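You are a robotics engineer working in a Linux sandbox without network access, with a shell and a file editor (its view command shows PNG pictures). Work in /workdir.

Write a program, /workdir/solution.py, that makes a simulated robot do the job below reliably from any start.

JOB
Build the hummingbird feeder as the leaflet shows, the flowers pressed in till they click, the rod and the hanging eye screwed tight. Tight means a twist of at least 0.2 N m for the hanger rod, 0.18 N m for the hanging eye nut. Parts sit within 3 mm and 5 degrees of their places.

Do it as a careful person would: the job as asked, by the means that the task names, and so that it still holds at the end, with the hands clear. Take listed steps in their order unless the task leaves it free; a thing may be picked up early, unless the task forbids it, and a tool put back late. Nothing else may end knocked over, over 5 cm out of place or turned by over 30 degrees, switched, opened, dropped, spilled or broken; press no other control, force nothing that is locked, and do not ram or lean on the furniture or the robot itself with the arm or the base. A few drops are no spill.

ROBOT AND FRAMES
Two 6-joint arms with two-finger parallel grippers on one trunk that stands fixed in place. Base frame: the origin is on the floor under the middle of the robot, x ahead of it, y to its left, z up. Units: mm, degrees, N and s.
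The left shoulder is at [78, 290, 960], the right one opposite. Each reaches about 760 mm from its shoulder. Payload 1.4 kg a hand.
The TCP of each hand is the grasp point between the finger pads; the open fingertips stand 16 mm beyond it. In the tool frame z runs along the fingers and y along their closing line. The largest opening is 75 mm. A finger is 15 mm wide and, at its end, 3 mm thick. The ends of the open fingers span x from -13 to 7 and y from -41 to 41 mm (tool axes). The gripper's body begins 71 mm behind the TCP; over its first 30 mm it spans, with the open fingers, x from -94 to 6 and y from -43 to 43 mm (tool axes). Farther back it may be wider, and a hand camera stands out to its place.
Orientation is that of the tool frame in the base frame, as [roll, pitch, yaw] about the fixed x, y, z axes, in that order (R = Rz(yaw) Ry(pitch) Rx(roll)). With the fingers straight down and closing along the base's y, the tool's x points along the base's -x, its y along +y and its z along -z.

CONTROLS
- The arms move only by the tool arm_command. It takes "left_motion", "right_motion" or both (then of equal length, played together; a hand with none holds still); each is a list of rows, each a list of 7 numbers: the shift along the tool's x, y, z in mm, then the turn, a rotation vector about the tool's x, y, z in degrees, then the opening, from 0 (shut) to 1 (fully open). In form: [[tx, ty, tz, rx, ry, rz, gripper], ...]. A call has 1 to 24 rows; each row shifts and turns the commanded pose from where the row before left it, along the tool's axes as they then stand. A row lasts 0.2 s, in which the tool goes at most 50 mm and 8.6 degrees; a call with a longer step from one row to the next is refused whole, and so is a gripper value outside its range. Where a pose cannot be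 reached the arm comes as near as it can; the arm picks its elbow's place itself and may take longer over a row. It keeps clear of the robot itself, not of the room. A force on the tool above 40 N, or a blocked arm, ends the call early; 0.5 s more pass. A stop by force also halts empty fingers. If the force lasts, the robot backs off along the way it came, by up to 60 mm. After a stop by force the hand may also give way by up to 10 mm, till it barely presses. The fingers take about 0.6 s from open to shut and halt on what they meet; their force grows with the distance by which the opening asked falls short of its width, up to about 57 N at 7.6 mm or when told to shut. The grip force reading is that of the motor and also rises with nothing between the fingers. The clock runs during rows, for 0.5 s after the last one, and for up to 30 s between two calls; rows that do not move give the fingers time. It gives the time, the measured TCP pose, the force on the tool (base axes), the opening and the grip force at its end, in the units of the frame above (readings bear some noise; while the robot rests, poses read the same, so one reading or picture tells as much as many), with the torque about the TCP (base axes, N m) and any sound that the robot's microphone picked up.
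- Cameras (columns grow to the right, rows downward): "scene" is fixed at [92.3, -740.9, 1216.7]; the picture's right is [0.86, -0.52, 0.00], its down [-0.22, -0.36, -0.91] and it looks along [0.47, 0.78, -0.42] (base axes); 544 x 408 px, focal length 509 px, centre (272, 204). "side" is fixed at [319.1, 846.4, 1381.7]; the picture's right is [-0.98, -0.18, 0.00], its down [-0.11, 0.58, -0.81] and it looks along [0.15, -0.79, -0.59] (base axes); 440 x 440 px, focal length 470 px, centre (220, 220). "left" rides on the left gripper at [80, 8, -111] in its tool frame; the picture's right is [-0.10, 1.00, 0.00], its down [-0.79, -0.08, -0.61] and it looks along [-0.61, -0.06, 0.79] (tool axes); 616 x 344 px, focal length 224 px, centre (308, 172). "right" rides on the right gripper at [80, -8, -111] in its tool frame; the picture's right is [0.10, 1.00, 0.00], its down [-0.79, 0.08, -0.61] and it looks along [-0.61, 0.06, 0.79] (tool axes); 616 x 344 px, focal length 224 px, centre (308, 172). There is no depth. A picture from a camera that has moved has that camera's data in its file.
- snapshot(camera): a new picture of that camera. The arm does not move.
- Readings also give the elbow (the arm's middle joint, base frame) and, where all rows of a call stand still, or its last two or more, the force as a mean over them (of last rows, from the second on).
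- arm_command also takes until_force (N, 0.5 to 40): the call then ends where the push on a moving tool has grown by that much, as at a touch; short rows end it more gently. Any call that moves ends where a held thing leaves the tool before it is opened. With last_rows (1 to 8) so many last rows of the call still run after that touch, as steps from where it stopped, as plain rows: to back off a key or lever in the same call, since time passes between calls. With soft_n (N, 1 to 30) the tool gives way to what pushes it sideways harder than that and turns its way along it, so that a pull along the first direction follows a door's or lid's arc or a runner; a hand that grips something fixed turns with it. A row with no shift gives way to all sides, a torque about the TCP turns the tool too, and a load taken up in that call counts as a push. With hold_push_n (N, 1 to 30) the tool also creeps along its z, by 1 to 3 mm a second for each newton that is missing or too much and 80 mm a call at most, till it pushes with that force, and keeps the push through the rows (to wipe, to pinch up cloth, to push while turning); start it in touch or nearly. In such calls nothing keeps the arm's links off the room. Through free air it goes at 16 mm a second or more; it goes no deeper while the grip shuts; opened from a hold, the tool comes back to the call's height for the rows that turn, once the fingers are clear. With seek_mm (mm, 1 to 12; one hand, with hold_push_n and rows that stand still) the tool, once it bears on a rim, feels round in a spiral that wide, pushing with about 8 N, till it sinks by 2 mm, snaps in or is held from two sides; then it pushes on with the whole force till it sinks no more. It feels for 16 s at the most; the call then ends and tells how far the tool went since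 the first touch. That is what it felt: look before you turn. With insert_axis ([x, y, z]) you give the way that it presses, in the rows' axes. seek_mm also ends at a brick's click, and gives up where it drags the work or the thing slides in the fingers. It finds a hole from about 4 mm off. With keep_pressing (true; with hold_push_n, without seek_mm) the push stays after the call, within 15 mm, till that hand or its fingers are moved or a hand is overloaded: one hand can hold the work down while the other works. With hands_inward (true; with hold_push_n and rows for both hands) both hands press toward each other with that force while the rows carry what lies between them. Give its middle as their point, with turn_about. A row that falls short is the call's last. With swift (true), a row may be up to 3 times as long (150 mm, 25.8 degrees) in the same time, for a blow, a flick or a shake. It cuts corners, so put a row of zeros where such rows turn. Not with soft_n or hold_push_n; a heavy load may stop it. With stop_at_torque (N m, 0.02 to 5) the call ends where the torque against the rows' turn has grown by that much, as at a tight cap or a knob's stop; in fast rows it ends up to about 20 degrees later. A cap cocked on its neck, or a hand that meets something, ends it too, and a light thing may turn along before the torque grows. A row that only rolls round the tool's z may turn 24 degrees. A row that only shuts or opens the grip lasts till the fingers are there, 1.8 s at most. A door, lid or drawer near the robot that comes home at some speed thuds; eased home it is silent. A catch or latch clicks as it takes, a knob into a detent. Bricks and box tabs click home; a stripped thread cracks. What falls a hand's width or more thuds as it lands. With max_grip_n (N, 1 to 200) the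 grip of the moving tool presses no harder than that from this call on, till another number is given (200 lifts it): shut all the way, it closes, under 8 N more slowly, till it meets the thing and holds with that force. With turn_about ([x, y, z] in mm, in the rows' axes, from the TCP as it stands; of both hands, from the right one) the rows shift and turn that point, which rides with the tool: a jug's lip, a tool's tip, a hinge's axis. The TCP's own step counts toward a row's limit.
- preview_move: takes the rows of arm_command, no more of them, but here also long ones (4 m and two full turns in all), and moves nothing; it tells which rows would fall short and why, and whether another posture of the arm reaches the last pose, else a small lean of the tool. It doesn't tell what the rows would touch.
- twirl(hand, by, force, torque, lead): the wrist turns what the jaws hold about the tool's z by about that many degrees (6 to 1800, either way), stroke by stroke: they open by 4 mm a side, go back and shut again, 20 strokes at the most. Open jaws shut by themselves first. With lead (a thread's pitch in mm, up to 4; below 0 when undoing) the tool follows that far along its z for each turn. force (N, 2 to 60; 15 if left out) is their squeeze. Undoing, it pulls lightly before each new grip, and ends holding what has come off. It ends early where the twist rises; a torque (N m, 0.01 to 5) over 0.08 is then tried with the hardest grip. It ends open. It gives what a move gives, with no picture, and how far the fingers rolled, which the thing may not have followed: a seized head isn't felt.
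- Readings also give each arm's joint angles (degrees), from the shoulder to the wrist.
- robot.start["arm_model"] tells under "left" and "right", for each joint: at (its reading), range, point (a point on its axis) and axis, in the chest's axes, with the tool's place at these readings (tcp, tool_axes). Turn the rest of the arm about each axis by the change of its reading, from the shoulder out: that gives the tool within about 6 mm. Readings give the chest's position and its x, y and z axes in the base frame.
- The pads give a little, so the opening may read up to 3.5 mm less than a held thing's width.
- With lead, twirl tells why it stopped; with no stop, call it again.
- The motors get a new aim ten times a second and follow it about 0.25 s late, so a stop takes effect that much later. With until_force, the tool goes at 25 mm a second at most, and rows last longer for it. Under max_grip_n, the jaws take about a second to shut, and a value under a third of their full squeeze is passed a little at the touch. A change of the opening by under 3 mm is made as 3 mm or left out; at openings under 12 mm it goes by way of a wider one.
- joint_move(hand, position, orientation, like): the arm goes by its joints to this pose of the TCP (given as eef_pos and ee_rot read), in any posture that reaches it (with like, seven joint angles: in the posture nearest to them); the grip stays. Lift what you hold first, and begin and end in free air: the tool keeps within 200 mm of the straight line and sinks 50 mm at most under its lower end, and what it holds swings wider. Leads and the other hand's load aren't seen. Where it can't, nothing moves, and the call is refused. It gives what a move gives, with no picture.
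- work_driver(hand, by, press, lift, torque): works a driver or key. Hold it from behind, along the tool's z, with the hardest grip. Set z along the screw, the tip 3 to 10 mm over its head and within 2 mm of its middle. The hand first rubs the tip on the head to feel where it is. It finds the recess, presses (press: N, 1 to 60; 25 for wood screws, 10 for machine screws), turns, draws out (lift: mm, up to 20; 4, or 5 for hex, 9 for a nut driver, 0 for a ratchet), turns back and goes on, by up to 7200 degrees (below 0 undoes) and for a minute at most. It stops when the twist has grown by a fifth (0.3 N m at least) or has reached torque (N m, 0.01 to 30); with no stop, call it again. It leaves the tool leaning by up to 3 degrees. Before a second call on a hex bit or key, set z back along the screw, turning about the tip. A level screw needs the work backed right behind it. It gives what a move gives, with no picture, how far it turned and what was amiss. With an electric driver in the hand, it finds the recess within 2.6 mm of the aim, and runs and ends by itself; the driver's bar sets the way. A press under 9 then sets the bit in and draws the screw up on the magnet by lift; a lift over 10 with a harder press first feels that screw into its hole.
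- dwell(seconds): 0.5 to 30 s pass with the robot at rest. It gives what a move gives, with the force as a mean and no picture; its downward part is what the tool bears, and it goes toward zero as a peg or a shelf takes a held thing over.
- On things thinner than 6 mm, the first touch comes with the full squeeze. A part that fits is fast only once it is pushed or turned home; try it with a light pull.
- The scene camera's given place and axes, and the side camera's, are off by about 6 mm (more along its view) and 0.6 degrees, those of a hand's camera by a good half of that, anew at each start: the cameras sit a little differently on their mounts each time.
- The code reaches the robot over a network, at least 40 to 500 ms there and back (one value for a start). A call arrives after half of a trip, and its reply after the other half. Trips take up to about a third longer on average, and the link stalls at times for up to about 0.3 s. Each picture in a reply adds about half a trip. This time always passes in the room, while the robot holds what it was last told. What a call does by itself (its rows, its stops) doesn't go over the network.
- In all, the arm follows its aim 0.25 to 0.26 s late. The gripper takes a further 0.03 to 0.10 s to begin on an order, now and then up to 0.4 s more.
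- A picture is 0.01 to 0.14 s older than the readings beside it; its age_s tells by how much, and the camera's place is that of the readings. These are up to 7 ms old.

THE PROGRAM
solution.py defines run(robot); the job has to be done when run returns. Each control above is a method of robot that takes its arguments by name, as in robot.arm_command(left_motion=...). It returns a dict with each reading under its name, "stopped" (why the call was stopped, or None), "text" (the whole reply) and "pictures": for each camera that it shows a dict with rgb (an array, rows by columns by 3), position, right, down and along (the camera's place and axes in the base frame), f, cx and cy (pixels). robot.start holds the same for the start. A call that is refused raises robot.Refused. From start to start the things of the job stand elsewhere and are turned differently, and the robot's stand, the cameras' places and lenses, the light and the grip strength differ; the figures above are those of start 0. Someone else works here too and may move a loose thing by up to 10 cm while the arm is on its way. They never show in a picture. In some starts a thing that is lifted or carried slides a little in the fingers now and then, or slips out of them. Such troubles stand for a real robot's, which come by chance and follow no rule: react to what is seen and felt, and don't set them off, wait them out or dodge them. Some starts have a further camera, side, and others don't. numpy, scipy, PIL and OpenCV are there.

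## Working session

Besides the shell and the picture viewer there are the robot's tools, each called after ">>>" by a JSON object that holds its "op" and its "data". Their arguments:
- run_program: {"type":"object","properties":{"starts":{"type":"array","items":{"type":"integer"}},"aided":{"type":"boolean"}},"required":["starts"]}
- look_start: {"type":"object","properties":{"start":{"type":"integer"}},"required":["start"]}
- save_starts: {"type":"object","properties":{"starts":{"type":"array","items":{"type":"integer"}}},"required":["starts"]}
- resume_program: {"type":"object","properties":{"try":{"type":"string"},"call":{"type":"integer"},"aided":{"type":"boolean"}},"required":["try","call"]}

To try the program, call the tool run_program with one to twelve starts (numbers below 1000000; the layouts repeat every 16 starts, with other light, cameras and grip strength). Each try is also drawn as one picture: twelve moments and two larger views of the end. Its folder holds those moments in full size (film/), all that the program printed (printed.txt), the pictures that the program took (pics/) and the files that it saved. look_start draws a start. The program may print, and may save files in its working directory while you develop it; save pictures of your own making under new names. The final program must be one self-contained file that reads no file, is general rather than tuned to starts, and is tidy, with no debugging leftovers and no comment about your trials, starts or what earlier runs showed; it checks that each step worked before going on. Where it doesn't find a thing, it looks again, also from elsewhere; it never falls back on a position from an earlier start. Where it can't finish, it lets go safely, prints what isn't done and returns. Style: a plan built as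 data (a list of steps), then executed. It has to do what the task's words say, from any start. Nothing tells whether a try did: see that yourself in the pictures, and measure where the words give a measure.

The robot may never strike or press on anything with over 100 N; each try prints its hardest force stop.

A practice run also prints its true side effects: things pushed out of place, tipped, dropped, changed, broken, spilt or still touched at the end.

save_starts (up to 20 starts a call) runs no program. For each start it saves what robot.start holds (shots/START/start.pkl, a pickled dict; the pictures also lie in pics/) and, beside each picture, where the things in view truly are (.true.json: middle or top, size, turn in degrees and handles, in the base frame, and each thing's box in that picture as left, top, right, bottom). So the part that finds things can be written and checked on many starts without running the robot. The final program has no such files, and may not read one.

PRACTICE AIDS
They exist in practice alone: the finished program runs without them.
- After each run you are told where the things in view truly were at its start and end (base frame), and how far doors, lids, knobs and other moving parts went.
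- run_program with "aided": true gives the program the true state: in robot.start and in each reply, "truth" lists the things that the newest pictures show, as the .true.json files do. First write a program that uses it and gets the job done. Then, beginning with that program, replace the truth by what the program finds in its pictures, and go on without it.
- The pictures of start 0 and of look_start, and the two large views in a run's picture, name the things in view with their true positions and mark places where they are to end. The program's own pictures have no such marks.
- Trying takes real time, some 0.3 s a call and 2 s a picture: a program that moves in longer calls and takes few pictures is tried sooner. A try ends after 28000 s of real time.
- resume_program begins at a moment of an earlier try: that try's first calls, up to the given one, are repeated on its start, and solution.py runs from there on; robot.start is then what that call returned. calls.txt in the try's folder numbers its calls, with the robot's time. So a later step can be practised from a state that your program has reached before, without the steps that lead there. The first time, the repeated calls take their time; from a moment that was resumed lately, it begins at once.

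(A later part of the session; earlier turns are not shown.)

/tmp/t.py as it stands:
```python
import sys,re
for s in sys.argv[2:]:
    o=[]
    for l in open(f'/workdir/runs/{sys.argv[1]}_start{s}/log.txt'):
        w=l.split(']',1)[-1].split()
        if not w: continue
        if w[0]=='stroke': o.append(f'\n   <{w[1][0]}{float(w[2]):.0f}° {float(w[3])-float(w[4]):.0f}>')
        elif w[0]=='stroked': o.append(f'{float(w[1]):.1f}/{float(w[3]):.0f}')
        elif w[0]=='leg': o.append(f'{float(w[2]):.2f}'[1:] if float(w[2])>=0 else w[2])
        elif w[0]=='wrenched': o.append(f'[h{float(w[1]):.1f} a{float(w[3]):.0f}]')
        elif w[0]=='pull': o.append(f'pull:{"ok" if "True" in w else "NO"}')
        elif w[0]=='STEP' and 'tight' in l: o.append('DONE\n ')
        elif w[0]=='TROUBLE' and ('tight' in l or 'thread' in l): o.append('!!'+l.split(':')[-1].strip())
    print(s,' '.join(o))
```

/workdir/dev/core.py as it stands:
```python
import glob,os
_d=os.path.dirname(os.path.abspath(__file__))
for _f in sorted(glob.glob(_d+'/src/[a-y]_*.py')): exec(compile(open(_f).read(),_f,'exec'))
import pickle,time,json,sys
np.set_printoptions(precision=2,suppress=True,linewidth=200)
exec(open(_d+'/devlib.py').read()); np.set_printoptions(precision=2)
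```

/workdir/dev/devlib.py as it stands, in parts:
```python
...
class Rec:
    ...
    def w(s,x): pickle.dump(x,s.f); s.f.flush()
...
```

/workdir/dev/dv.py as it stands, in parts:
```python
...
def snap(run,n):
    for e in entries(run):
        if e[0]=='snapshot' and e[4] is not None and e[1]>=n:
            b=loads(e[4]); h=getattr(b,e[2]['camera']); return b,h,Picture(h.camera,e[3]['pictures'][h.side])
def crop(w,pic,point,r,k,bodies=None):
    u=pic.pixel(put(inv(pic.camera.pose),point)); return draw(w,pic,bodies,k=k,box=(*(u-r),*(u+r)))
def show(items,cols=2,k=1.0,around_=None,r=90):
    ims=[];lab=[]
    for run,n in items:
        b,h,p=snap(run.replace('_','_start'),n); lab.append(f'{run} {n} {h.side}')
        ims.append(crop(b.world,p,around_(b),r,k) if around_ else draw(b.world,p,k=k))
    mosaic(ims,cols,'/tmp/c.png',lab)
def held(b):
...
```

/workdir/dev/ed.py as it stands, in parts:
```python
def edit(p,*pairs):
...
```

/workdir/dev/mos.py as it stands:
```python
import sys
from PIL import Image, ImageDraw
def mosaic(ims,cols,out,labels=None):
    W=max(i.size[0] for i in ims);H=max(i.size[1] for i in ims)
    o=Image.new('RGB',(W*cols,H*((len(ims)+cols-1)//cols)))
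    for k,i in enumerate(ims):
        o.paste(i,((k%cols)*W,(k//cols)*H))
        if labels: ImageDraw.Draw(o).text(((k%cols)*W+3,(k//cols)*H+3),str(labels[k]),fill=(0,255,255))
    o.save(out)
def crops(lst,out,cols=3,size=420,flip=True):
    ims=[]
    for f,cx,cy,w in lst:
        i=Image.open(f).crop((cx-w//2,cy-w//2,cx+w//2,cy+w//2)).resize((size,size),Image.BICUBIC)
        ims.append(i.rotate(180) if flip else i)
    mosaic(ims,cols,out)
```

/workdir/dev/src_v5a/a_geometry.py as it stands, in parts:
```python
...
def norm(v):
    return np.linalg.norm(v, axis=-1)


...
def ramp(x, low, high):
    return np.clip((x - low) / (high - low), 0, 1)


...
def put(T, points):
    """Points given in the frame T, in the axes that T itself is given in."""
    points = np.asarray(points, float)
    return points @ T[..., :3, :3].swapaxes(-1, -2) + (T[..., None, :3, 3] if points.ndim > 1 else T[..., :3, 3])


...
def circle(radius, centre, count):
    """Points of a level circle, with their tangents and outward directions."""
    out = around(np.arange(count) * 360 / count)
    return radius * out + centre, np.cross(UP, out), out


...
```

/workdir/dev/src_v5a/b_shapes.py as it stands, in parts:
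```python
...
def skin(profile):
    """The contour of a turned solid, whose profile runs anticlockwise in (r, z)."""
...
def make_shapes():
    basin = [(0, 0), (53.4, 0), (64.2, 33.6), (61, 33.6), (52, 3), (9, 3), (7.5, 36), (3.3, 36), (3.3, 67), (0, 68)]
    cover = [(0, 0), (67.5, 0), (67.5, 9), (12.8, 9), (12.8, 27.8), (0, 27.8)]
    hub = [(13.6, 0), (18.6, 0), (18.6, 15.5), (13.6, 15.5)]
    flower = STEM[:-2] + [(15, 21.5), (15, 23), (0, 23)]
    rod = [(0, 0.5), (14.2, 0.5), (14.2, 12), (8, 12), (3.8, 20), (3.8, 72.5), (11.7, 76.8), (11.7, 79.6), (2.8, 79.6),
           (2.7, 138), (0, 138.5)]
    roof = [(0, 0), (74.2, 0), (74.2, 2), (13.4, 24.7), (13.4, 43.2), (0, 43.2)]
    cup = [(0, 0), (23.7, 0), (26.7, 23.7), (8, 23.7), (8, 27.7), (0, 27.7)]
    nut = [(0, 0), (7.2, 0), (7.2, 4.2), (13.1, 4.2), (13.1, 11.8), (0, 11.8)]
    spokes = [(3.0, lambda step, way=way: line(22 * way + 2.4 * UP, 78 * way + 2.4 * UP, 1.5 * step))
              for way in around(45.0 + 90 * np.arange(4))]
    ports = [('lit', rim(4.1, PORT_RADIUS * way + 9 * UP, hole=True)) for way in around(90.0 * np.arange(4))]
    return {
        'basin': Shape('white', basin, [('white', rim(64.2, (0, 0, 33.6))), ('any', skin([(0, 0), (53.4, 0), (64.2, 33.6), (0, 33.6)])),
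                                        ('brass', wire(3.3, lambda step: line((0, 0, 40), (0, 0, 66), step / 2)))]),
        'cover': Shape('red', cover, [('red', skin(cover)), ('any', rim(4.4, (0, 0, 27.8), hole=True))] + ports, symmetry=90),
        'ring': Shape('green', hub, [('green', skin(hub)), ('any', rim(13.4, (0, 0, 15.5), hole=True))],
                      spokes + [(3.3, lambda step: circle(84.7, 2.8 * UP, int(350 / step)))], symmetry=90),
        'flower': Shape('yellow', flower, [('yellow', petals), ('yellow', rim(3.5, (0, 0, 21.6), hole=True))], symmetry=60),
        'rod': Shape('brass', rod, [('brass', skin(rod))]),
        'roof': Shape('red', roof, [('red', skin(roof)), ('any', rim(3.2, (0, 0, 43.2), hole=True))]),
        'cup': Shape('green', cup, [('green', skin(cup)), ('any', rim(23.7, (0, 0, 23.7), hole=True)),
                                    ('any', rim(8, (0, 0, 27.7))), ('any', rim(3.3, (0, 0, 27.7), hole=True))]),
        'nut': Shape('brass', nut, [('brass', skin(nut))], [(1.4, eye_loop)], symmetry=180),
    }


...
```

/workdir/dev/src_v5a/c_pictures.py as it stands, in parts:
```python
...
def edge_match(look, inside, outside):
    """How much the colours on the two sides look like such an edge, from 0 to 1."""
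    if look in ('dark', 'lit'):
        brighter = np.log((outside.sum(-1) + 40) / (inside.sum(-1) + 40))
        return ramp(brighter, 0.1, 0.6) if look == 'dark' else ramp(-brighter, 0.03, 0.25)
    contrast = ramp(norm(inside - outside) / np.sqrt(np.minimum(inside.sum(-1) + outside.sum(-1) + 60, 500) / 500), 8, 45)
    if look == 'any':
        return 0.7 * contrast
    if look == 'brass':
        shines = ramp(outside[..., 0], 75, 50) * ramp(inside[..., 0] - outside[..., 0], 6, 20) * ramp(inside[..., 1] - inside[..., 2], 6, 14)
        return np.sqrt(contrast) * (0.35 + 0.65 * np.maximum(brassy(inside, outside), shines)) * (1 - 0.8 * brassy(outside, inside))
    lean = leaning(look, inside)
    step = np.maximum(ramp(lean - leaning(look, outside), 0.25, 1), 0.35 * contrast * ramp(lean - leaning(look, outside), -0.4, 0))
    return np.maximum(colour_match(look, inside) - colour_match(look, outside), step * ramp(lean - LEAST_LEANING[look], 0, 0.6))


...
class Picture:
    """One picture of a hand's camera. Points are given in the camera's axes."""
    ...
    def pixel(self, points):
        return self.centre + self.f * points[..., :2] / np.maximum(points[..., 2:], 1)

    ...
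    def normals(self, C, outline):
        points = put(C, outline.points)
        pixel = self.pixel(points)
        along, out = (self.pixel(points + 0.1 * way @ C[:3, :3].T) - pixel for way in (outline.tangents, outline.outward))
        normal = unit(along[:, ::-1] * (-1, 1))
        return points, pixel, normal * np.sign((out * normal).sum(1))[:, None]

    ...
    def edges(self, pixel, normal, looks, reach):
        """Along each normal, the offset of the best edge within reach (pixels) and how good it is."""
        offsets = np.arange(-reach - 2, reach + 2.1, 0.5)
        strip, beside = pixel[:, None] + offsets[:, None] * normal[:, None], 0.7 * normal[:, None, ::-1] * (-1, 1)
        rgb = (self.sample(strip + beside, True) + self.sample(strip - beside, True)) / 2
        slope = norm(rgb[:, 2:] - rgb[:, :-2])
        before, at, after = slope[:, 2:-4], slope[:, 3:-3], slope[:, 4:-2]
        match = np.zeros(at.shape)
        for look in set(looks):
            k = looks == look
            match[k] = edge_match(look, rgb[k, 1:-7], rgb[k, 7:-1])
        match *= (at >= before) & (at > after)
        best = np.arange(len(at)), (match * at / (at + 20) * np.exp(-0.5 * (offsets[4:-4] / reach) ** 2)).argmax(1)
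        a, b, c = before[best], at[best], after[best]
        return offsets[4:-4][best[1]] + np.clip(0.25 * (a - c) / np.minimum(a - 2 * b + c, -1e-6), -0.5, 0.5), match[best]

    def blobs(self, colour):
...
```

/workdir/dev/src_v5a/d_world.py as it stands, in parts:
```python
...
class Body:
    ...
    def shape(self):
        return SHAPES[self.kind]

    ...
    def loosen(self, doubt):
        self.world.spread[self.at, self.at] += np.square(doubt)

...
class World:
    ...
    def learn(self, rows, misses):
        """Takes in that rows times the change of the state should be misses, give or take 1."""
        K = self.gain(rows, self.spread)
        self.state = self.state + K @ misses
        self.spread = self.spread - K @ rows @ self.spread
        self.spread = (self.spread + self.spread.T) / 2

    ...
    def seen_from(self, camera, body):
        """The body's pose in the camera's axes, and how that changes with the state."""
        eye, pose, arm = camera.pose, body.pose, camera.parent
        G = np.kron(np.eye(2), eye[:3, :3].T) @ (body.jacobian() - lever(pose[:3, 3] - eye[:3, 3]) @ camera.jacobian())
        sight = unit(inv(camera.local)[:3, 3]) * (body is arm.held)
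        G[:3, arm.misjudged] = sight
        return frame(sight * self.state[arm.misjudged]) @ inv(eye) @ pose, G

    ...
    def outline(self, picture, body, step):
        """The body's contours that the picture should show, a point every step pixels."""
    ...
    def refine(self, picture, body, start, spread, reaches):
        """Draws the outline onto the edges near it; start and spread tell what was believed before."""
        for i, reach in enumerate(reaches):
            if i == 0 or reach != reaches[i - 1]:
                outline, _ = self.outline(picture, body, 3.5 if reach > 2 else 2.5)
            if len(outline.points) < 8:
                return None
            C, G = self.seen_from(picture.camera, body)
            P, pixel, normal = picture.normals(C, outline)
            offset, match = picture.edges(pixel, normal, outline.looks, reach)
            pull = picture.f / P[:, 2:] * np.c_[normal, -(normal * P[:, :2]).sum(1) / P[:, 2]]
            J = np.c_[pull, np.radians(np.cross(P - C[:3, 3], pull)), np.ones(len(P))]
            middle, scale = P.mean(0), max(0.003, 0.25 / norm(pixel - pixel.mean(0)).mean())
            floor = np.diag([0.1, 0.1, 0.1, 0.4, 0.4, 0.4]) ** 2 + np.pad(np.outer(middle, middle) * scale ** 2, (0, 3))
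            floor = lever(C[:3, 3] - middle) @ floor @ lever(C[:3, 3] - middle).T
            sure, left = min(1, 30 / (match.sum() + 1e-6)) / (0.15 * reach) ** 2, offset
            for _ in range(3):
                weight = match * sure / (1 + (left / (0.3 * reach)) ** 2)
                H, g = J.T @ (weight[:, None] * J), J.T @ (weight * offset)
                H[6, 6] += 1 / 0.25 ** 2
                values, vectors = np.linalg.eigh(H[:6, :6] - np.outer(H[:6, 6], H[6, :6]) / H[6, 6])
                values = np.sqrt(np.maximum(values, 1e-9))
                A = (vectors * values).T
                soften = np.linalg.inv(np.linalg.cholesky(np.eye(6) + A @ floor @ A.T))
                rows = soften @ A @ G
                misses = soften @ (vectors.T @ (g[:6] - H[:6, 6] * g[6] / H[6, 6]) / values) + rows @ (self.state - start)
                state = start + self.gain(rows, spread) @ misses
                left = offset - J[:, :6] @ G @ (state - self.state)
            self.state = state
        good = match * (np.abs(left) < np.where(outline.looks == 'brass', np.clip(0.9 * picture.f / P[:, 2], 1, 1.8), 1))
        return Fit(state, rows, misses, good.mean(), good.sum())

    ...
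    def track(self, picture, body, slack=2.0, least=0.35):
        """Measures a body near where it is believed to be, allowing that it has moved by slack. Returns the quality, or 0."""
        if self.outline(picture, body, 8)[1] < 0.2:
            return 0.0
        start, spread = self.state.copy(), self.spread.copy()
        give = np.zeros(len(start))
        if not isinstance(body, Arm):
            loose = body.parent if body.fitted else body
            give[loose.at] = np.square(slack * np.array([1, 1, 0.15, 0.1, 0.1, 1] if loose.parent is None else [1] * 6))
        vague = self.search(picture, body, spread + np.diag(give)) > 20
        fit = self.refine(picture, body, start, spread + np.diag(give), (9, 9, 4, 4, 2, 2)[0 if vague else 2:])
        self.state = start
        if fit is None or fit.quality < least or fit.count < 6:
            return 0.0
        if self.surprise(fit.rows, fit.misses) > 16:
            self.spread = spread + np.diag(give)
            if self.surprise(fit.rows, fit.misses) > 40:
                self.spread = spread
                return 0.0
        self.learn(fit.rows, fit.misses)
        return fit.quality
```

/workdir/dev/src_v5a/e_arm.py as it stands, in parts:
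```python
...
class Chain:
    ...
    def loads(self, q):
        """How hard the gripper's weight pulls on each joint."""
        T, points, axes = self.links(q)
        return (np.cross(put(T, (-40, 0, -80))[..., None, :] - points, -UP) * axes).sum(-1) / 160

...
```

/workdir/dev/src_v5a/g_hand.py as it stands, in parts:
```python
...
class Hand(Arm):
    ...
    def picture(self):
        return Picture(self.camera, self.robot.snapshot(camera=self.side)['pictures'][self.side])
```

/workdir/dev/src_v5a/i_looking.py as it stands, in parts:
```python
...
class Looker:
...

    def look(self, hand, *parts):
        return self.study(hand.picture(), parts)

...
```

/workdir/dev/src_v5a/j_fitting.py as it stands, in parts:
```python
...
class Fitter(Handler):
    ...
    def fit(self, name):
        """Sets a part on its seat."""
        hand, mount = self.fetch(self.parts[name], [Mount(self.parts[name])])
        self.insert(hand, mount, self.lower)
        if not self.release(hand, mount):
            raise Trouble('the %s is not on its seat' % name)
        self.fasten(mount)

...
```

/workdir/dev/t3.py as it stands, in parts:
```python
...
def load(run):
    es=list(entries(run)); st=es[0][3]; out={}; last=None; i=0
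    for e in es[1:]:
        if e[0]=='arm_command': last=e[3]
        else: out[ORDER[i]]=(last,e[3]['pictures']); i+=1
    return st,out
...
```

```bash
cd /workdir/dev; python3 - <<'E'
from ed import edit
edit('c_pictures.py',
("""    if look in ('dark', 'lit'):
""","""    if look == 'glossy':
        return np.maximum(edge_match('green', inside, outside), 0.8 * edge_match('dark', inside, outside))
    if look in ('dark', 'lit'):
"""),
('''the offset of the best edge within reach (pixels) and how good it is."""''','''the offset of the best edge within reach (pixels), how good it is, and whether there is light to see it by."""'''),
("""        return offsets[4:-4][best[1]] + np.clip(0.25 * (a - c) / np.minimum(a - 2 * b + c, -1e-6), -0.5, 0.5), match[best]
""","""        offset = offsets[4:-4][best[1]] + np.clip(0.25 * (a - c) / np.minimum(a - 2 * b + c, -1e-6), -0.5, 0.5)
        return offset, match[best], ramp(rgb.sum(-1).max(1), 40, 120)
"""))
edit('d_world.py',
("offset, match = picture.edges(","offset, match, lit = picture.edges("),
("good.mean(), good.sum())","good.sum() / max(np.maximum(lit, good).sum(), 0.6 * len(good)), good.sum())"))
edit('b_shapes.py',("[('green', skin(cup)),","[('glossy', skin(cup)),"))
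E
cat > /tmp/a.py <<'E'
from dv import *
# residuals of the cup's contours after a free fit, own camera
rows=[]; ims=[]
for f in sorted(glob.glob('cache/ep/*cup.pkl')):
    ep=pickle.load(open(f,'rb')); b=loads(ep['pre']); w=b.world; part=b.left.held or b.right.held; h=part.parent
    pics=[e for e in ep['E'] if e[0]=='pic' and e[2]==h.side]
    p=Picture(h.camera,pics[1][3]); part.loosen([2,.5,2,1,3,1]); qs=[w.track(p,part,1.5,0.1) for _ in range(2)]
    o,_=w.outline(p,part,2.5); C,G=w.seen_from(p.camera,part); P,pix,nor=p.normals(C,o); off,m,lit=p.edges(pix,nor,o.looks,2)
    r=norm(o.points[:,:2]); z=o.points[:,2]; mm=off*P[:,2]/p.f
    sec={'foot':z<.1,'side':(z>.1)&(z<23),'rimo':(z>23)&(r>26),'rimi':(z>23)&(r<25)&(r>20),'post':(r<9)&(r>5),'hole':r<5}
    print(os.path.basename(f),np.round(qs,2),{k:(round(float(np.average(mm[s],weights=m[s]+1e-6)),2),round(float(m[s].mean()),1)) for k,s in sec.items() if s.any()})
    k=4; im=cv2.resize((255*(p.rgb/255)**.6).astype(np.uint8),None,fx=k,fy=k,interpolation=cv2.INTER_CUBIC)
    for q,a in zip(pix,m): cv2.circle(im,tuple(((q+.5)*k).astype(int).tolist()),1,(int(255*(1-a)),int(255*a),255),-1)
    u=p.pixel(put(C,part.shape.middle)); ims.append(Image.fromarray(im).crop([int(v*k) for v in (*(u-55),*(u+55))]))
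mosaic(ims,4,'/tmp/c.png')
E
rm -f /tmp/c.png; python3 - < /tmp/a.py
```

```text
32_465_cup.pkl [0.67 0.67] {'foot': (-0.01, 0.9), 'side': (-0.17, 0.8), 'rimo': (-0.1, 0.8), 'rimi': (-0.35, 0.4), 'post': (-0.02, 0.3), 'hole': (-0.27, 0.3)}
34_502_cup.pkl [0.78 0.78] {'foot': (-0.02, 0.9), 'side': (-0.26, 0.8), 'rimo': (-0.03, 0.8), 'rimi': (-0.17, 0.5), 'post': (-0.33, 0.6), 'hole': (-0.31, 0.7)}
35_534_cup.pkl [0.69 0.69] {'foot': (0.04, 0.5), 'side': (-0.12, 0.9), 'rimo': (-0.01, 0.8), 'rimi': (-0.08, 0.4), 'post': (-0.2, 0.6), 'hole': (-0.2, 0.6)}
38_782_cup.pkl [0.63 0.64] {'foot': (-0.14, 0.8), 'side': (-0.32, 0.9), 'rimo': (-0.28, 0.8), 'rimi': (-0.64, 0.5), 'post': (-0.25, 0.5), 'hole': (-0.31, 0.6)}
39_568_cup.pkl [0.76 0.75] {'foot': (-0.04, 0.8), 'side': (-0.43, 0.7), 'rimo': (-0.3, 1.0), 'rimi': (-0.21, 0.5), 'post': (-0.3, 0.7), 'hole': (-0.2, 0.7)}
40_485_cup.pkl [0.72 0.73] {'foot': (-0.94, 0.7), 'side': (0.24, 1.0), 'rimo': (0.23, 1.0), 'rimi': (0.06, 0.6), 'post': (-0.19, 0.7), 'hole': (0.08, 0.7)}
42_574_cup.pkl [0.75 0.75] {'foot': (-0.03, 0.9), 'side': (-0.28, 0.8), 'rimo': (-0.09, 0.9), 'rimi': (-0.23, 0.5), 'post': (-0.32, 0.7), 'hole': (-0.25, 0.7)}
43_469_cup.pkl [0.71 0.71] {'foot': (0.01, 0.9), 'side': (-0.09, 0.9), 'rimo': (-0.09, 0.8), 'rimi': (-0.37, 0.5), 'post': (-0.22, 0.6), 'hole': (-0.16, 0.7)}
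44_565_cup.pkl [0.71 0.7 ] {'foot': (-0.0, 0.8), 'side': (-0.23, 0.8), 'rimo': (-0.1, 0.8), 'rimi': (-0.33, 0.4), 'post': (-0.39, 0.3), 'hole': (-0.25, 0.4)}
45_564_cup.pkl [0.78 0.77] {'foot': (0.01, 0.9), 'side': (-0.09, 0.9), 'rimo': (-0.01, 0.8), 'rimi': (-0.11, 0.6), 'post': (-0.16, 0.7), 'hole': (-0.26, 0.7)}
46_564_cup.pkl [0.69 0.69] {'foot': (0.02, 0.8), 'side': (-0.18, 0.8), 'rimo': (-0.04, 0.8), 'rimi': (-0.11, 0.4), 'post': (-0.07, 0.5), 'hole': (-0.26, 0.5)}
47_504_cup.pkl [0.67 0.67] {'foot': (-0.06, 0.9), 'side': (-0.17, 0.8), 'rimo': (-0.15, 0.8), 'rimi': (-0.31, 0.4), 'post': (-0.16, 0.4), 'hole': (-0.31, 0.3)}
```

View /tmp/c.png

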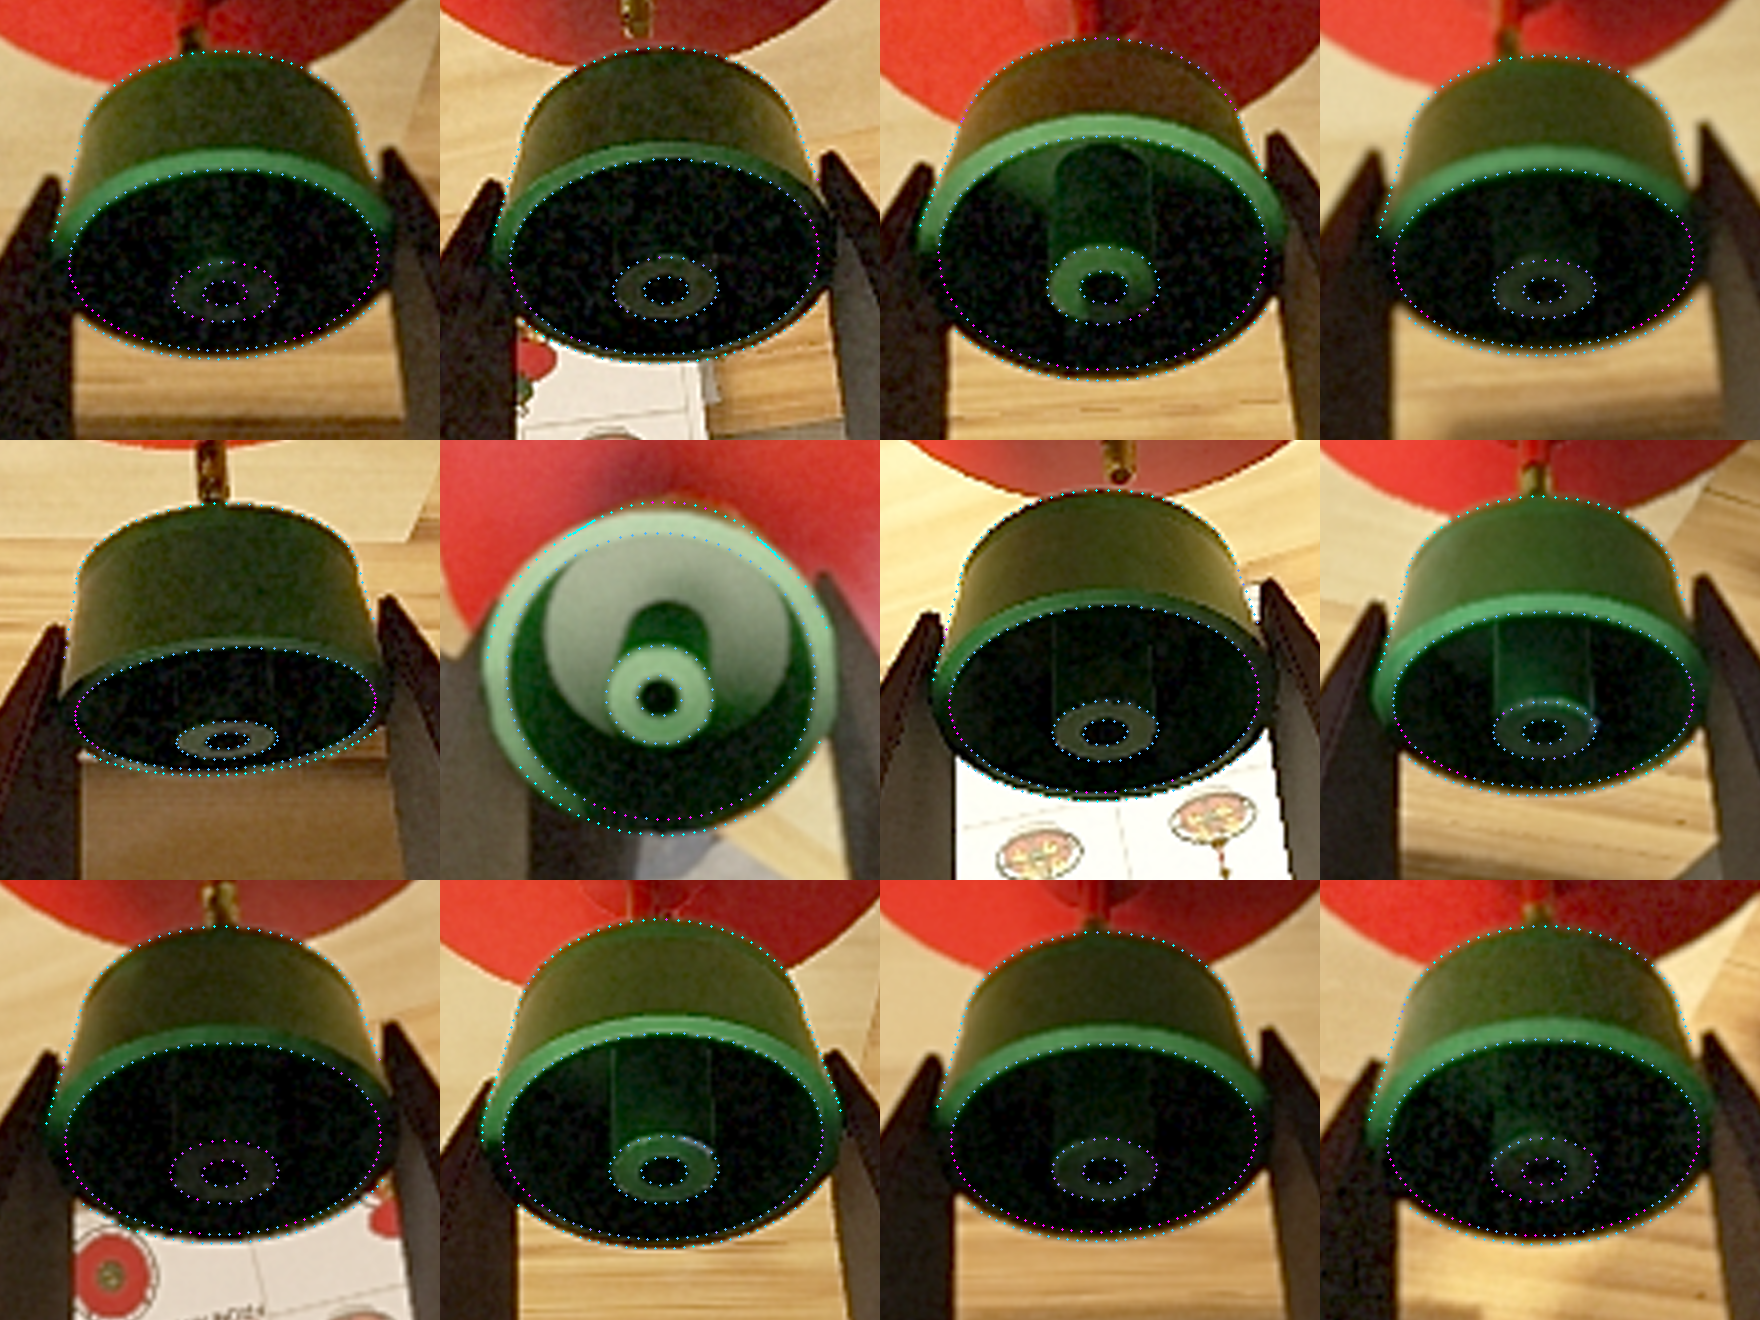

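```bash
cd /workdir/dev; python3 - <<'E'
from ed import edit
edit('d_world.py',
("""            floor = np.diag([0.1, 0.1, 0.1, 0.4, 0.4, 0.4]) ** 2 +""","""            floor = np.diag([0.1 + ('f' in V) * 0.15 * middle[2] / picture.f] * 3 + [0.4] * 3) ** 2 +"""),
("""        if self.outline(picture, body, 8)[1] < 0.2:
""","""        if self.outline(picture, body, 8)[1] < (0.08 if 't' in V and getattr(body,'fitted',0) else 0.2):
"""),
("""if loose.parent is None else [1] * 6))""","""if loose.parent is None else [1, 0.15, 1, 0.6, 1.5, 0.6] if 'h' in V and loose.carried else [1] * 6))"""),
("""        if self.surprise(fit.rows, fit.misses) > 16:
""","""        if 'g' in V:
            still = self.surprise(fit.rows, fit.misses)
            self.spread = spread + np.diag(give)
            surprise = self.surprise(fit.rows, fit.misses)
            if still - surprise < 20 or surprise > 40:
                self.spread, surprise = spread, still
            if surprise > 60:
                return 0.0
            trust = min(1, 12 / surprise) if 'r' in V else 1
            self.learn(trust * fit.rows, trust * fit.misses)
            return fit.quality
        if self.surprise(fit.rows, fit.misses) > 16:
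"""))
edit('i_looking.py',("""    def look(self, hand, *parts):
""","""    def jostle(self, part):
        if 'j' in V:
            self.basin.loosen([0.7, 0.7, 0, 0, 0, 0.5])
            part.loosen([0.4, 0.1, 0.4, 0.6, 1.0, 0.3])

    def look(self, hand, *parts):
"""))
E
sed -i 's/^import glob,os/import glob,os\nV=os.environ.get("V","")/' core.py; sed -i 's/^core.V=V=.*//' ev.py
for v in f fghjr; do V=$v python3 ev.py $v; done
```

```text
f cover  n 12 mean 0.74 med 0.72 worst [1.5 1.2 1.1 0.9] zsd 0.47 tilt 0.6 q own 0.78 other 0.90
f ring   n 12 mean 0.83 med 0.78 worst [1.7 1.3 1.2 0.9] zsd 0.34 tilt 0.4 q own 0.74 other 0.80
f flower n 48 mean 0.98 med 0.80 worst [2.7 2.4 1.8 1.8] zsd 0.95 tilt 1.9 q own 0.82 other 0.63
f rod    n 12 mean 1.22 med 0.87 worst [2.7 2.2 1.9 1.7] zsd 0.52 tilt 0.6 q own 0.72 other 0.75
f roof   n 13 mean 2.51 med 0.71 worst [20.3  2.2  2.1  1.8] zsd 2.67 tilt 0.4 q own 0.87 other 0.94
f cup    n 12 mean 1.29 med 1.00 worst [3.1 2.6 2.1 1.3] zsd 0.44 tilt 0.6 q own 0.71 other 0.89
f nut    n 10 mean 1.47 med 1.33 worst [2.9 2.4 1.5 1.5] zsd 0.86 tilt 2.0 q own 0.68 other 0.79
fghjr cover  n 12 mean 0.68 med 0.60 worst [1.2 1.2 0.9 0.8] zsd 0.44 tilt 0.6 q own 0.78 other 0.90
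fghjr ring   n 12 mean 0.94 med 0.81 worst [1.7 1.6 1.5 1.4] zsd 0.35 tilt 0.3 q own 0.74 other 0.80
fghjr flower n 48 mean 0.86 med 0.68 worst [3.3 2.8 2.2 1.9] zsd 0.81 tilt 2.2 q own 0.82 other 0.62
fghjr rod    n 12 mean 1.16 med 1.10 worst [2.4 2.  1.7 1.5] zsd 0.48 tilt 0.6 q own 0.72 other 0.74
fghjr roof   n 13 mean 2.49 med 0.84 worst [20.9  2.2  1.7  1.5] zsd 2.58 tilt 0.4 q own 0.87 other 0.94
fghjr cup    n 12 mean 0.89 med 0.89 worst [1.6 1.2 1.  1. ] zsd 0.40 tilt 0.6 q own 0.71 other 0.88
fghjr nut    n 10 mean 1.07 med 0.86 worst [2.3 1.6 1.6 1.3] zsd 0.66 tilt 1.7 q own 0.67 other 0.79
```

```bash
cd /workdir/dev; for v in fghj fghjrt; do V=$v python3 ev.py $v; done; python3 - <<'E'
import pickle,numpy as np
for tag in ('fghjr',):
  R=pickle.load(open(f'cache/ev_{tag}.pkl','rb'))
  for o,q in R:
    if o:
        x=np.array([r[2:] for r in o]); e=np.sqrt((x[:,:2]**2).sum(1).mean())
        if e>1.45: print(o[0][0],[(r[1],*np.round(r[2:4],1).tolist()) for r in o[::2][:4]],' '.join(('o' if x[1] else 'x')+str(x[2]) for x in q[:7]))
E
```

```text
fghj cover  n 12 mean 0.66 med 0.57 worst [1.2 1.2 0.9 0.6] zsd 0.44 tilt 0.6 q own 0.78 other 0.90
fghj ring   n 12 mean 0.90 med 0.82 worst [1.6 1.5 1.4 1.3] zsd 0.36 tilt 0.3 q own 0.74 other 0.80
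fghj flower n 48 mean 0.85 med 0.72 worst [3.2 2.8 1.8 1.7] zsd 0.87 tilt 2.2 q own 0.82 other 0.62
fghj rod    n 12 mean 1.17 med 1.13 worst [2.4 2.  1.7 1.5] zsd 0.46 tilt 0.5 q own 0.72 other 0.74
fghj roof   n 13 mean 2.50 med 0.84 worst [20.9  1.8  1.7  1.6] zsd 2.55 tilt 0.4 q own 0.87 other 0.94
fghj cup    n 12 mean 0.90 med 0.89 worst [1.6 1.3 1.2 1.1] zsd 0.38 tilt 0.6 q own 0.71 other 0.88
fghj nut    n 10 mean 1.20 med 1.00 worst [2.2 2.1 1.9 1.2] zsd 0.64 tilt 1.7 q own 0.67 other 0.79
fghjrt cover  n 12 mean 0.68 med 0.60 worst [1.2 1.2 0.9 0.8] zsd 0.44 tilt 0.6 q own 0.78 other 0.90
fghjrt ring   n 12 mean 0.94 med 0.81 worst [1.7 1.6 1.5 1.4] zsd 0.35 tilt 0.3 q own 0.74 other 0.80
fghjrt flower n 48 mean 0.86 med 0.68 worst [3.3 2.8 2.2 1.9] zsd 0.81 tilt 2.2 q own 0.82 other 0.62
fghjrt rod    n 12 mean 1.16 med 1.10 worst [2.4 2.  1.7 1.5] zsd 0.48 tilt 0.6 q own 0.72 other 0.74
fghjrt roof   n 13 mean 2.44 med 0.87 worst [20.9  2.4  1.6  1.2] zsd 2.63 tilt 0.4 q own 0.87 other 0.94
fghjrt cup    n 12 mean 0.76 med 0.76 worst [1.3 1.1 1.  0.8] zsd 0.40 tilt 0.6 q own 0.71 other 0.88
fghjrt nut    n 10 mean 1.07 med 0.94 worst [1.8 1.7 1.7 1.5] zsd 0.62 tilt 1.8 q own 0.67 other 0.79
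34_56_ring [(73, -1.6, -1.1), (88, -0.5, -0.5)] o0.61 o0.54 x0.86 o0.5 x0.78 o0.52 x0.8
35_314_rod [(328, 0.5, -1.4)] o0.72 o0.7 x0.78 o0.68 x0.77 o0.64 x0.75
35_459_roof [(473, -1.0, 0.0), (494, -0.7, -2.1)] o0.89 o0.83 x0.89 o0.89 x0.93 o0.89 x0.88
35_534_cup [(560, -1.3, -1.0)] o0.62 o0.69 x0.89 o0.64 x0.9 o0.64 x0.91
38_626_roof [(643, -6.3, -22.9), (655, -4.9, -20.8), (667, -4.5, -18.8), (682, -4.6, -18.5)] o0.82 o0.8 x0.97 o0.75 x0.98 o0.78 x1.0
39_238_flower [(264, -1.4, -0.7), (288, -2.0, -0.6), (315, -3.2, -1.1), (333, -2.2, -0.9)] o0.8 o0.88 x0.79 o0.94 x0.56 o0.86 x0.55
39_535_roof [(549, -0.1, -1.7)] o0.93 o0.85 x0.97 o0.88 x0.96 o0.89 x0.96
39_615_nut [(635, 0.2, -1.6)] o0.62 o0.69 x0.84 o0.73 x0.86 o0.68 x0.93
40_556_nut [(582, 1.2, 1.0)] o0.8 o0.82 x0.81 o0.74 x0.75 o0.85 x0.78
43_139_flower [(150, -1.8, 0.5)] o0.77 o0.89 x0.88 o0.85 x0.64 o0.88 x0.63
43_54_ring [(68, 0.8, 0.4)] o0.74 o0.7 x0.9 o0.7 x0.91 o0.7 x0.89
44_130_flower [(144, 2.7, -0.9)] o0.77 o0.55 x0.68 o0.64 x0.7 o0.65 x0.73
44_165_flower [(182, -1.0, -0.2), (203, -3.0, 0.2), (227, 0.2, -0.7)] o0.92 o0.91 x0.81 o0.93 x0.65 o0.9 x0.51
44_244_flower [(268, 0.6, -0.0)] o0.85 o0.82 x0.64 o0.86 x0.59 o0.87 x0.73
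44_346_rod [(363, -1.5, 0.6)] o0.83 o0.74 x0.78 o0.74 x0.69 o0.62 x0.73
45_383_rod [(409, -1.7, 0.4)] o0.98 o0.61 x0.66 o0.58 x0.74 o0.6 x0.74
45_57_ring [(78, 1.5, -0.0)] o0.77 o0.81 x0.84 o0.8 x0.86 o0.8 x0.84
45_625_nut [(651, -0.9, -2.1)] o0.67 o0.6 x0.71 o0.54 x0.72 o0.56 x0.73
46_499_roof [(519, 0.3, 2.0)] o0.84 o0.93 x1.0 o0.9 x0.98 o0.93 x0.96
47_328_rod [(339, -1.3, -2.0)] o0.8 o0.68 x0.71 o0.66 x0.72 o0.62 x0.72
```

```bash
cd /workdir/dev; Q=1 ./lg 018_38 600 627 200 | grep -v "leg " | tail -22; python3 - <<'E'
from dv import *
for n in (612,617,626,629,632,750,753,756):
    b,h,p=snap('018_start38',n); print(n,h.side,b.basin.place,np.sqrt(np.diag(b.world.spread))[b.basin.at])
E
```

```text
604 wrenched 0.04 along 0.0 [477.6,383.1,746.0] TRUE basin [483,381,778] yaw 154 tilt 0 | ring [0,0,47] yaw 65 tilt 0 | rod [0,0,127] yaw 25 tilt 0
613 . study left ring 0.0
613 . study left cover 0.0
613 . study left rod 0.0
613 . study right ring 0.0
613 . study right cover 0.0
613 . study right rod 0.66
613 . seen ['','ro']
614 wrenched -0.38 along 3.0 [468.9,383.5,745.9] TRUE basin [470,359,778] yaw 92 tilt 0 | ring [0,0,47] yaw 2 tilt 0 | rod [0,0,126] yaw -95 tilt 0
615 CHECKPOINT 11
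615 STEP screw the hanger rod tight True
615 . move right [250.0,-380.0,990.0] 0.0 spare 55.0 0
616 . move left [669.6,300.7,855.8] 35.0 spare 1.85 0
618 confirm roof 0.98 [712.1,304.8,745.1] 0.08
618 fetch roof [712.1,304.8,745.1] ('left',(15.5),45)
618 . move left [668.8,293.1,822.8] 45.05 spare 6.66 0
620 . study left roof 0.89
622 . study left roof 0.85
626 . study left roof 0.81
626 took roof 26.4 [0.5,0.2,0.1,-0.2,-0.1,-0.0]
626 . move left [457.9,384.1,1002.2] 45.31 spare 2.0 0
627 . move right [429.9,238.2,934.6] 60.0 spare 37.81 0
612 left [477.63 383.15 745.96] [2.15 2.37 1.67 0.23 0.2  1.63]
617 left [468.91 383.47 745.91] [2.19 2.7  1.68 0.28 0.24 2.98]
626 left [469.04 383.54 745.81] [2.19 2.68 1.68 0.28 0.24 2.98]
629 left [469.03 383.56 745.83] [2.19 2.68 1.68 0.28 0.24 2.98]
632 left [468.41 374.45 745.35] [2.41 2.77 1.69 0.31 0.27 3.62]
750 left [465.66 359.95 746.43] [2.13 2.22 1.65 0.19 0.21 1.64]
753 left [465.71 359.94 746.43] [2.13 2.22 1.65 0.19 0.21 1.64]
756 left [466.47 362.5  746.15] [2.13 2.27 1.65 0.22 0.2  2.07]
```

```bash
cd /workdir/dev; python3 /tmp/t.py 018 32 34 39 40 43 45 47 | cut -c1-900
```

```text
32 pull:ok 
   <l8° 225> 7.3/0 6.7/3 5.7/0 4.8/0 4.2/0 3.3/0 2.6/0 1.8/0 1.1/0 .14 .27 .35 .41 [h0.6 a6] DONE
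  pull:ok 
   <l8° 225> 2.9/0 2.8/0 2.2/0 1.3/0 0.8/0 .08 .04 .05 .04 .04 .05 .09 [h0.5 a0] .03 .01 .07 .08 .06 .06 .05 [h-0.1 a0] .09 .07 .06 .08 .09 .05 .07 [h-1.2 a0] .08 .04 .09 .05 .07 .06 .08 [h-1.7 a3] .18 .27 .32 .35 .38 [h-1.7 a6] DONE
 
34 pull:ok 
   <l8° 225> 6.8/0 6.3/0 5.4/0 4.5/3 3.9/0 3.4/0 2.5/0 1.6/0 0.4/0 .07 .30 .36 .32 .43 [h0.0 a3] DONE
  pull:ok 
   <l15° 150> 1.9/3 1.1/0 .06 .02 .05 .04 .06 [h1.1 a0] .06 .11 .08 .06 .04 [h0.9 a0] .09 .08 .06 .07 .05 [h0.5 a0] .07 .07 .05 .08 .03 [h0.2 a0] .09 .09 .04 .05 .05 [h0.1 a0] .07 .06 .08 .04 .05 [h-0.8 a0] .07 .03 .03 .05 .04 [h-1.1 a0] .07 .06 .08 .07 .04 [h-1.2 a0] .05 .07 .06 .07 .05 [h-1.5 a3] .04 .05 .02 .03 .01 [h-1.4 a0] .07 .06 .05 .06 .05 [h-2.4 a0] .06 .05 .10 .08 .26 [h-2.6 a0] .29 .33 .40 [h-2.8 a18] DONE
 
39 pull:ok 
   <l0° 225> 7.3/21 .05 .06 .05 .07 .11 .07 .09 [h6.6 a24] .07 .02 .03 .06 .06 .05 .05 [h5.8 a18] .05 .05 .08 .06 .06 .07 .05 [h5.2 a0] .08 .05 .11 .07 .08 .05 .05 [h3.8 a0] .07 .07 .01 .07 .04 .03 .07 [h3.1 a0] .08 .06 .10 .01 .03 .07 .06 [h2.3 a0] .06 .05 .06 .06 .04 .01 .07 [h1.1 a18] .03 .08 .05 .07 .01 .09 .05 [h0.7 a0] .07 .29 .37 .40 [h0.9 a30] DONE
  pull:ok 
   <l8° 225> 2.4/0 1.9/0 1.2/0 .07 .07 .04 .01 .06 .08 .06 [h0.8 a0] .07 .03 .07 .06 .01 .07 .08 [h0.2 a3] .05 .05 .08 .05 .09 .09 .04 [h-0.3 a0] .10 .06 .11 .05 .04 .05 .03 [h-0.7 a3] .05 .07 .05 .04 .08 .07 .05 [h-1.1 a3] .08 .09 .08 .07 .05 .06 .03 [h-1.4 a3] .16 .25 .32 .34 .38 [h-3.1 a3] DONE
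 
40 pull:ok 
   <l8° 225> 6.5/0 5.7/3 5.0/3 3.8/3 3.3/3 2.5/3 2.1/3 1.2/3 .08 .07 .06 .05 .05 .06 .04 [h0.1 a3] .09 .14 .30 .38 .42 [h0.2 a0] DONE
  pull:ok 
   <l22° 142> 3.1/0 2.6/0 2.3/0 1.7/0 1.4/0 0.9/0 .07 .07 .04 .04 [h0.5 a0] .07 .08 .04 .05 [h-0.1 a0] .09 .09 .07 .07 [h-0.1 a0] .09 .07 .05 .03 [h-0.5 a0] .10 .07 .05 .06 [h-0.8 a0] .09 .12 .08 .05 [h-1.4 a0] .09 .12 .05 .03 [h-1.8 a0] .06 .10 .03 .05 [h-2.2 a0] .10 .07 .26 .21 [h-2.6 a24] 
   <l30° 142> .24 .30 .31 .25 [h-2.8 a9] !!the fingers missed the nut. 
   <l30° 128> -2.4/3 
   <l45° 128> .13 .23
43 pull:ok 
   <l8° 225> 6.7/0 5.7/0 5.5/0 4.6/0 3.5/0 2.8/3 2.4/0 0.7/0 .09 .07 .10 .06 .05 .08 .06 [h0.0 a0] .11 .25 .38 .41 [h0.0 a18] DONE
  pull:NO pull:ok 
   <l8° 195> 2.9/0 2.8/0 2.2/0 1.6/3 1.1/0 .07 .07 .08 .06 .04 .07 [h0.7 a0] .07 .05 .06 .07 .03 .07 [h-0.2 a0] .05 .05 .06 .06 .06 .12 [h-0.6 a0] .09 .08 .08 .05 .09 .06 [h-1.0 a0] .08 .09 .07 .08 .04 .02 [h-1.6 a0] .03 .05 .06 .14 .27 .30 [h-1.9 a36] 
   <l8° 218> .25 .35 .43 [h-2.1 a12] DONE
 
45 pull:ok 
   <l8° 225> 6.5/12 5.5/3 5.1/6 4.4/6 3.8/6 2.7/3 2.1/6 1.2/9 .06 .06 .05 .06 .08 .08 .06 [h0.3 a3] .16 .34 .38 [h0.6 a42] DONE
  pull:ok 
   <l8° 225> 3.0/0 2.4/3 1.9/0 1.4/0 1.1/0 .06 .06 .08 .04 .06 .10 .06 [h0.2 a0] .09 .04 .02 .04 .03 .05 .08 [h0.0 a0] .05 .04 .07 .06 .04 .03 .10 [h-0.1 a0] .06 .09 .11 .09 .03 .10 .11 [h-1.3 a0] .28 .33 .39 [h-1.7 a39] DONE
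 
47 pull:ok 
   <l8° 225> 7.0/0 6.2/0 5.5/0 5.1/0 4.1/0 3.3/0 2.5/0 1.2/0 0.7/0 .08 .32 .34 .44 [h0.7 a21] DONE
  pull:ok 
   <l15° 158> 4.1/0 3.5/3 3.6/0 3.4/0 2.7/0 2.4/0 1.4/3 1.4/3 0.5/0 .10 .09 .06 .08 .03 [h0.4 a3] .04 .06 .08 .08 .03 [h0.3 a0] .08 .04 .06 .04 .06 [h-0.2 a3] .08 .06 .04 .05 .05 [h-0.8 a0] .18 .26 .34 .37 [h-1.3 a36] DONE
 
```

```bash
cd /workdir/dev; a=$(grep "wrenched -2.1\|wrenched -2.2" /workdir/runs/018_start40/log.txt | head -1 | sed 's/^\[\([0-9]*\).*/\1/'); ./lg 018_40 $a 9999 190 | grep -v CHECK | head -40; for s in 32 43 47; do ./lg 018_$s 0 9999 190 | grep "leg\|wrenched" | tail -7; done
```

```text
726 wrenched -2.18 along 0.0 [486.5,148.1,744.2] TRUE basin [476,169,778] yaw 175 tilt 0 | ring [1,0,47] yaw -34 tilt 0 | nut [0,0,206] yaw -40 tilt 0
728 leg 14.0 0.1 [3.1,-0.9,12.8] 29.4
729 leg 14.0 0.07 [1.8,-0.3,12.2] 27.34
730 leg 14.0 0.26 [-4.2,1.2,13.8] 29.03
731 leg 19.0 0.21 [-2.1,0.4,17.5] 31.85
736 wrenched -2.65 along 24.0 [494.6,140.7,744.0] TRUE basin [484,161,778] yaw 143 tilt 0 | ring [1,-1,47] yaw -66 tilt 0 | nut [0,0,206] yaw -180 tilt 0
737 stroke left 30.0 52.5 -90.0
745 leg 14.0 0.24 [0.9,-1.2,12.0] 23.74
746 leg 19.0 0.3 [0.7,-0.3,13.8] 20.7
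747 leg 20.7 0.31 [-0.5,-0.3,17.9] 22.15
748 leg 22.15 0.25 [-0.4,-1.6,19.3] 27.5
753 wrenched -2.78 along 9.0 [495.0,141.9,743.7] TRUE basin [518,152,778] yaw 38 tilt 0 | ring [0,0,47] yaw -171 tilt 0 | nut [0,0,206] yaw 69 tilt 0
755 missed 0.0
755 TROUBLE Could not screw the hanging eye tight: the fingers missed the nut.
762 refind 0.83 [30.1,-9.6,-0.1,0.2,-0.3,-26.1]
762 stroke left 30.0 45.0 -82.5
775 refind 0.89 [24.6,-7.3,0.2,0.2,-0.5,-19.1]
776 stroked -2.42 along 3.0 twist 0.15 [552.2,122.8,744.1] TRUE basin [543,143,778] yaw -74 tilt 0 | ring [0,1,47] yaw 76 tilt 0 | nut [0,0,206] yaw -44 tilt 0
777 stroke left 45.0 45.0 -82.5
789 leg 14.0 0.13 [-0.3,0.1,12.2] 16.05
790 leg 14.0 0.23 [0.9,0.0,11.9] 14.11
790 Traceback (most recent call last):
663 wrenched -1.69 along 3.0 [431.7,378.0,745.4] TRUE basin [438,373,778] yaw 8 tilt 0 | ring [0,0,47] yaw -151 tilt 0 | nut [0,0,206] yaw -150 tilt 0
665 leg 14.0 0.18 [-2.6,-0.6,12.7] 37.62
666 leg 14.0 0.27 [-2.1,-0.8,12.4] 40.99
667 leg 19.0 0.32 [-1.8,-0.1,18.3] 42.54
668 leg 24.0 0.35 [1.0,1.3,20.0] 42.8
669 leg 29.0 0.38 [0.8,0.5,24.3] 43.83
674 wrenched -1.73 along 6.0 [427.8,382.1,745.4] TRUE basin [433,378,778] yaw -81 tilt 0 | ring [0,-1,47] yaw 119 tilt 0 | nut [0,0,206] yaw 54 tilt 0
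686 leg 14.0 0.27 [2.2,1.2,13.3] 38.75
687 leg 19.0 0.3 [1.4,1.6,15.1] 37.86
692 wrenched -1.9 along 36.0 [451.5,437.2,745.2] TRUE basin [434,451,778] yaw 172 tilt 0 | ring [-1,0,47] yaw -122 tilt 0 | nut [0,0,206] yaw -176 tilt 0
700 leg 14.0 0.25 [-1.5,-2.3,13.4] 39.51
701 leg 19.0 0.35 [-3.5,-0.9,18.2] 40.38
702 leg 24.0 0.43 [-2.0,-0.7,24.0] 39.99
707 wrenched -2.08 along 12.0 [455.3,442.9,745.3] TRUE basin [438,459,778] yaw 90 tilt 0 | ring [0,1,47] yaw 155 tilt 0 | nut [0,0,206] yaw 94 tilt 0
700 leg 14.0 0.05 [-3.8,-1.3,12.7] 35.39
705 wrenched -0.8 along 0.0 [449.6,492.8,742.6] TRUE basin [434,501,778] yaw -49 tilt 0 | ring [0,1,47] yaw 13 tilt 0 | nut [0,0,206] yaw 152 tilt 0
707 leg 14.0 0.18 [2.1,1.7,12.4] 34.8
708 leg 14.0 0.26 [2.4,1.2,12.1] 33.17
709 leg 19.0 0.34 [-2.5,-1.9,17.4] 32.76
710 leg 24.0 0.37 [-2.1,-1.2,23.1] 32.47
715 wrenched -1.31 along 36.0 [459.7,494.0,742.4] TRUE basin [443,503,778] yaw -114 tilt 0 | ring [0,0,47] yaw -52 tilt 0 | nut [0,0,206] yaw 28 tilt 0
```

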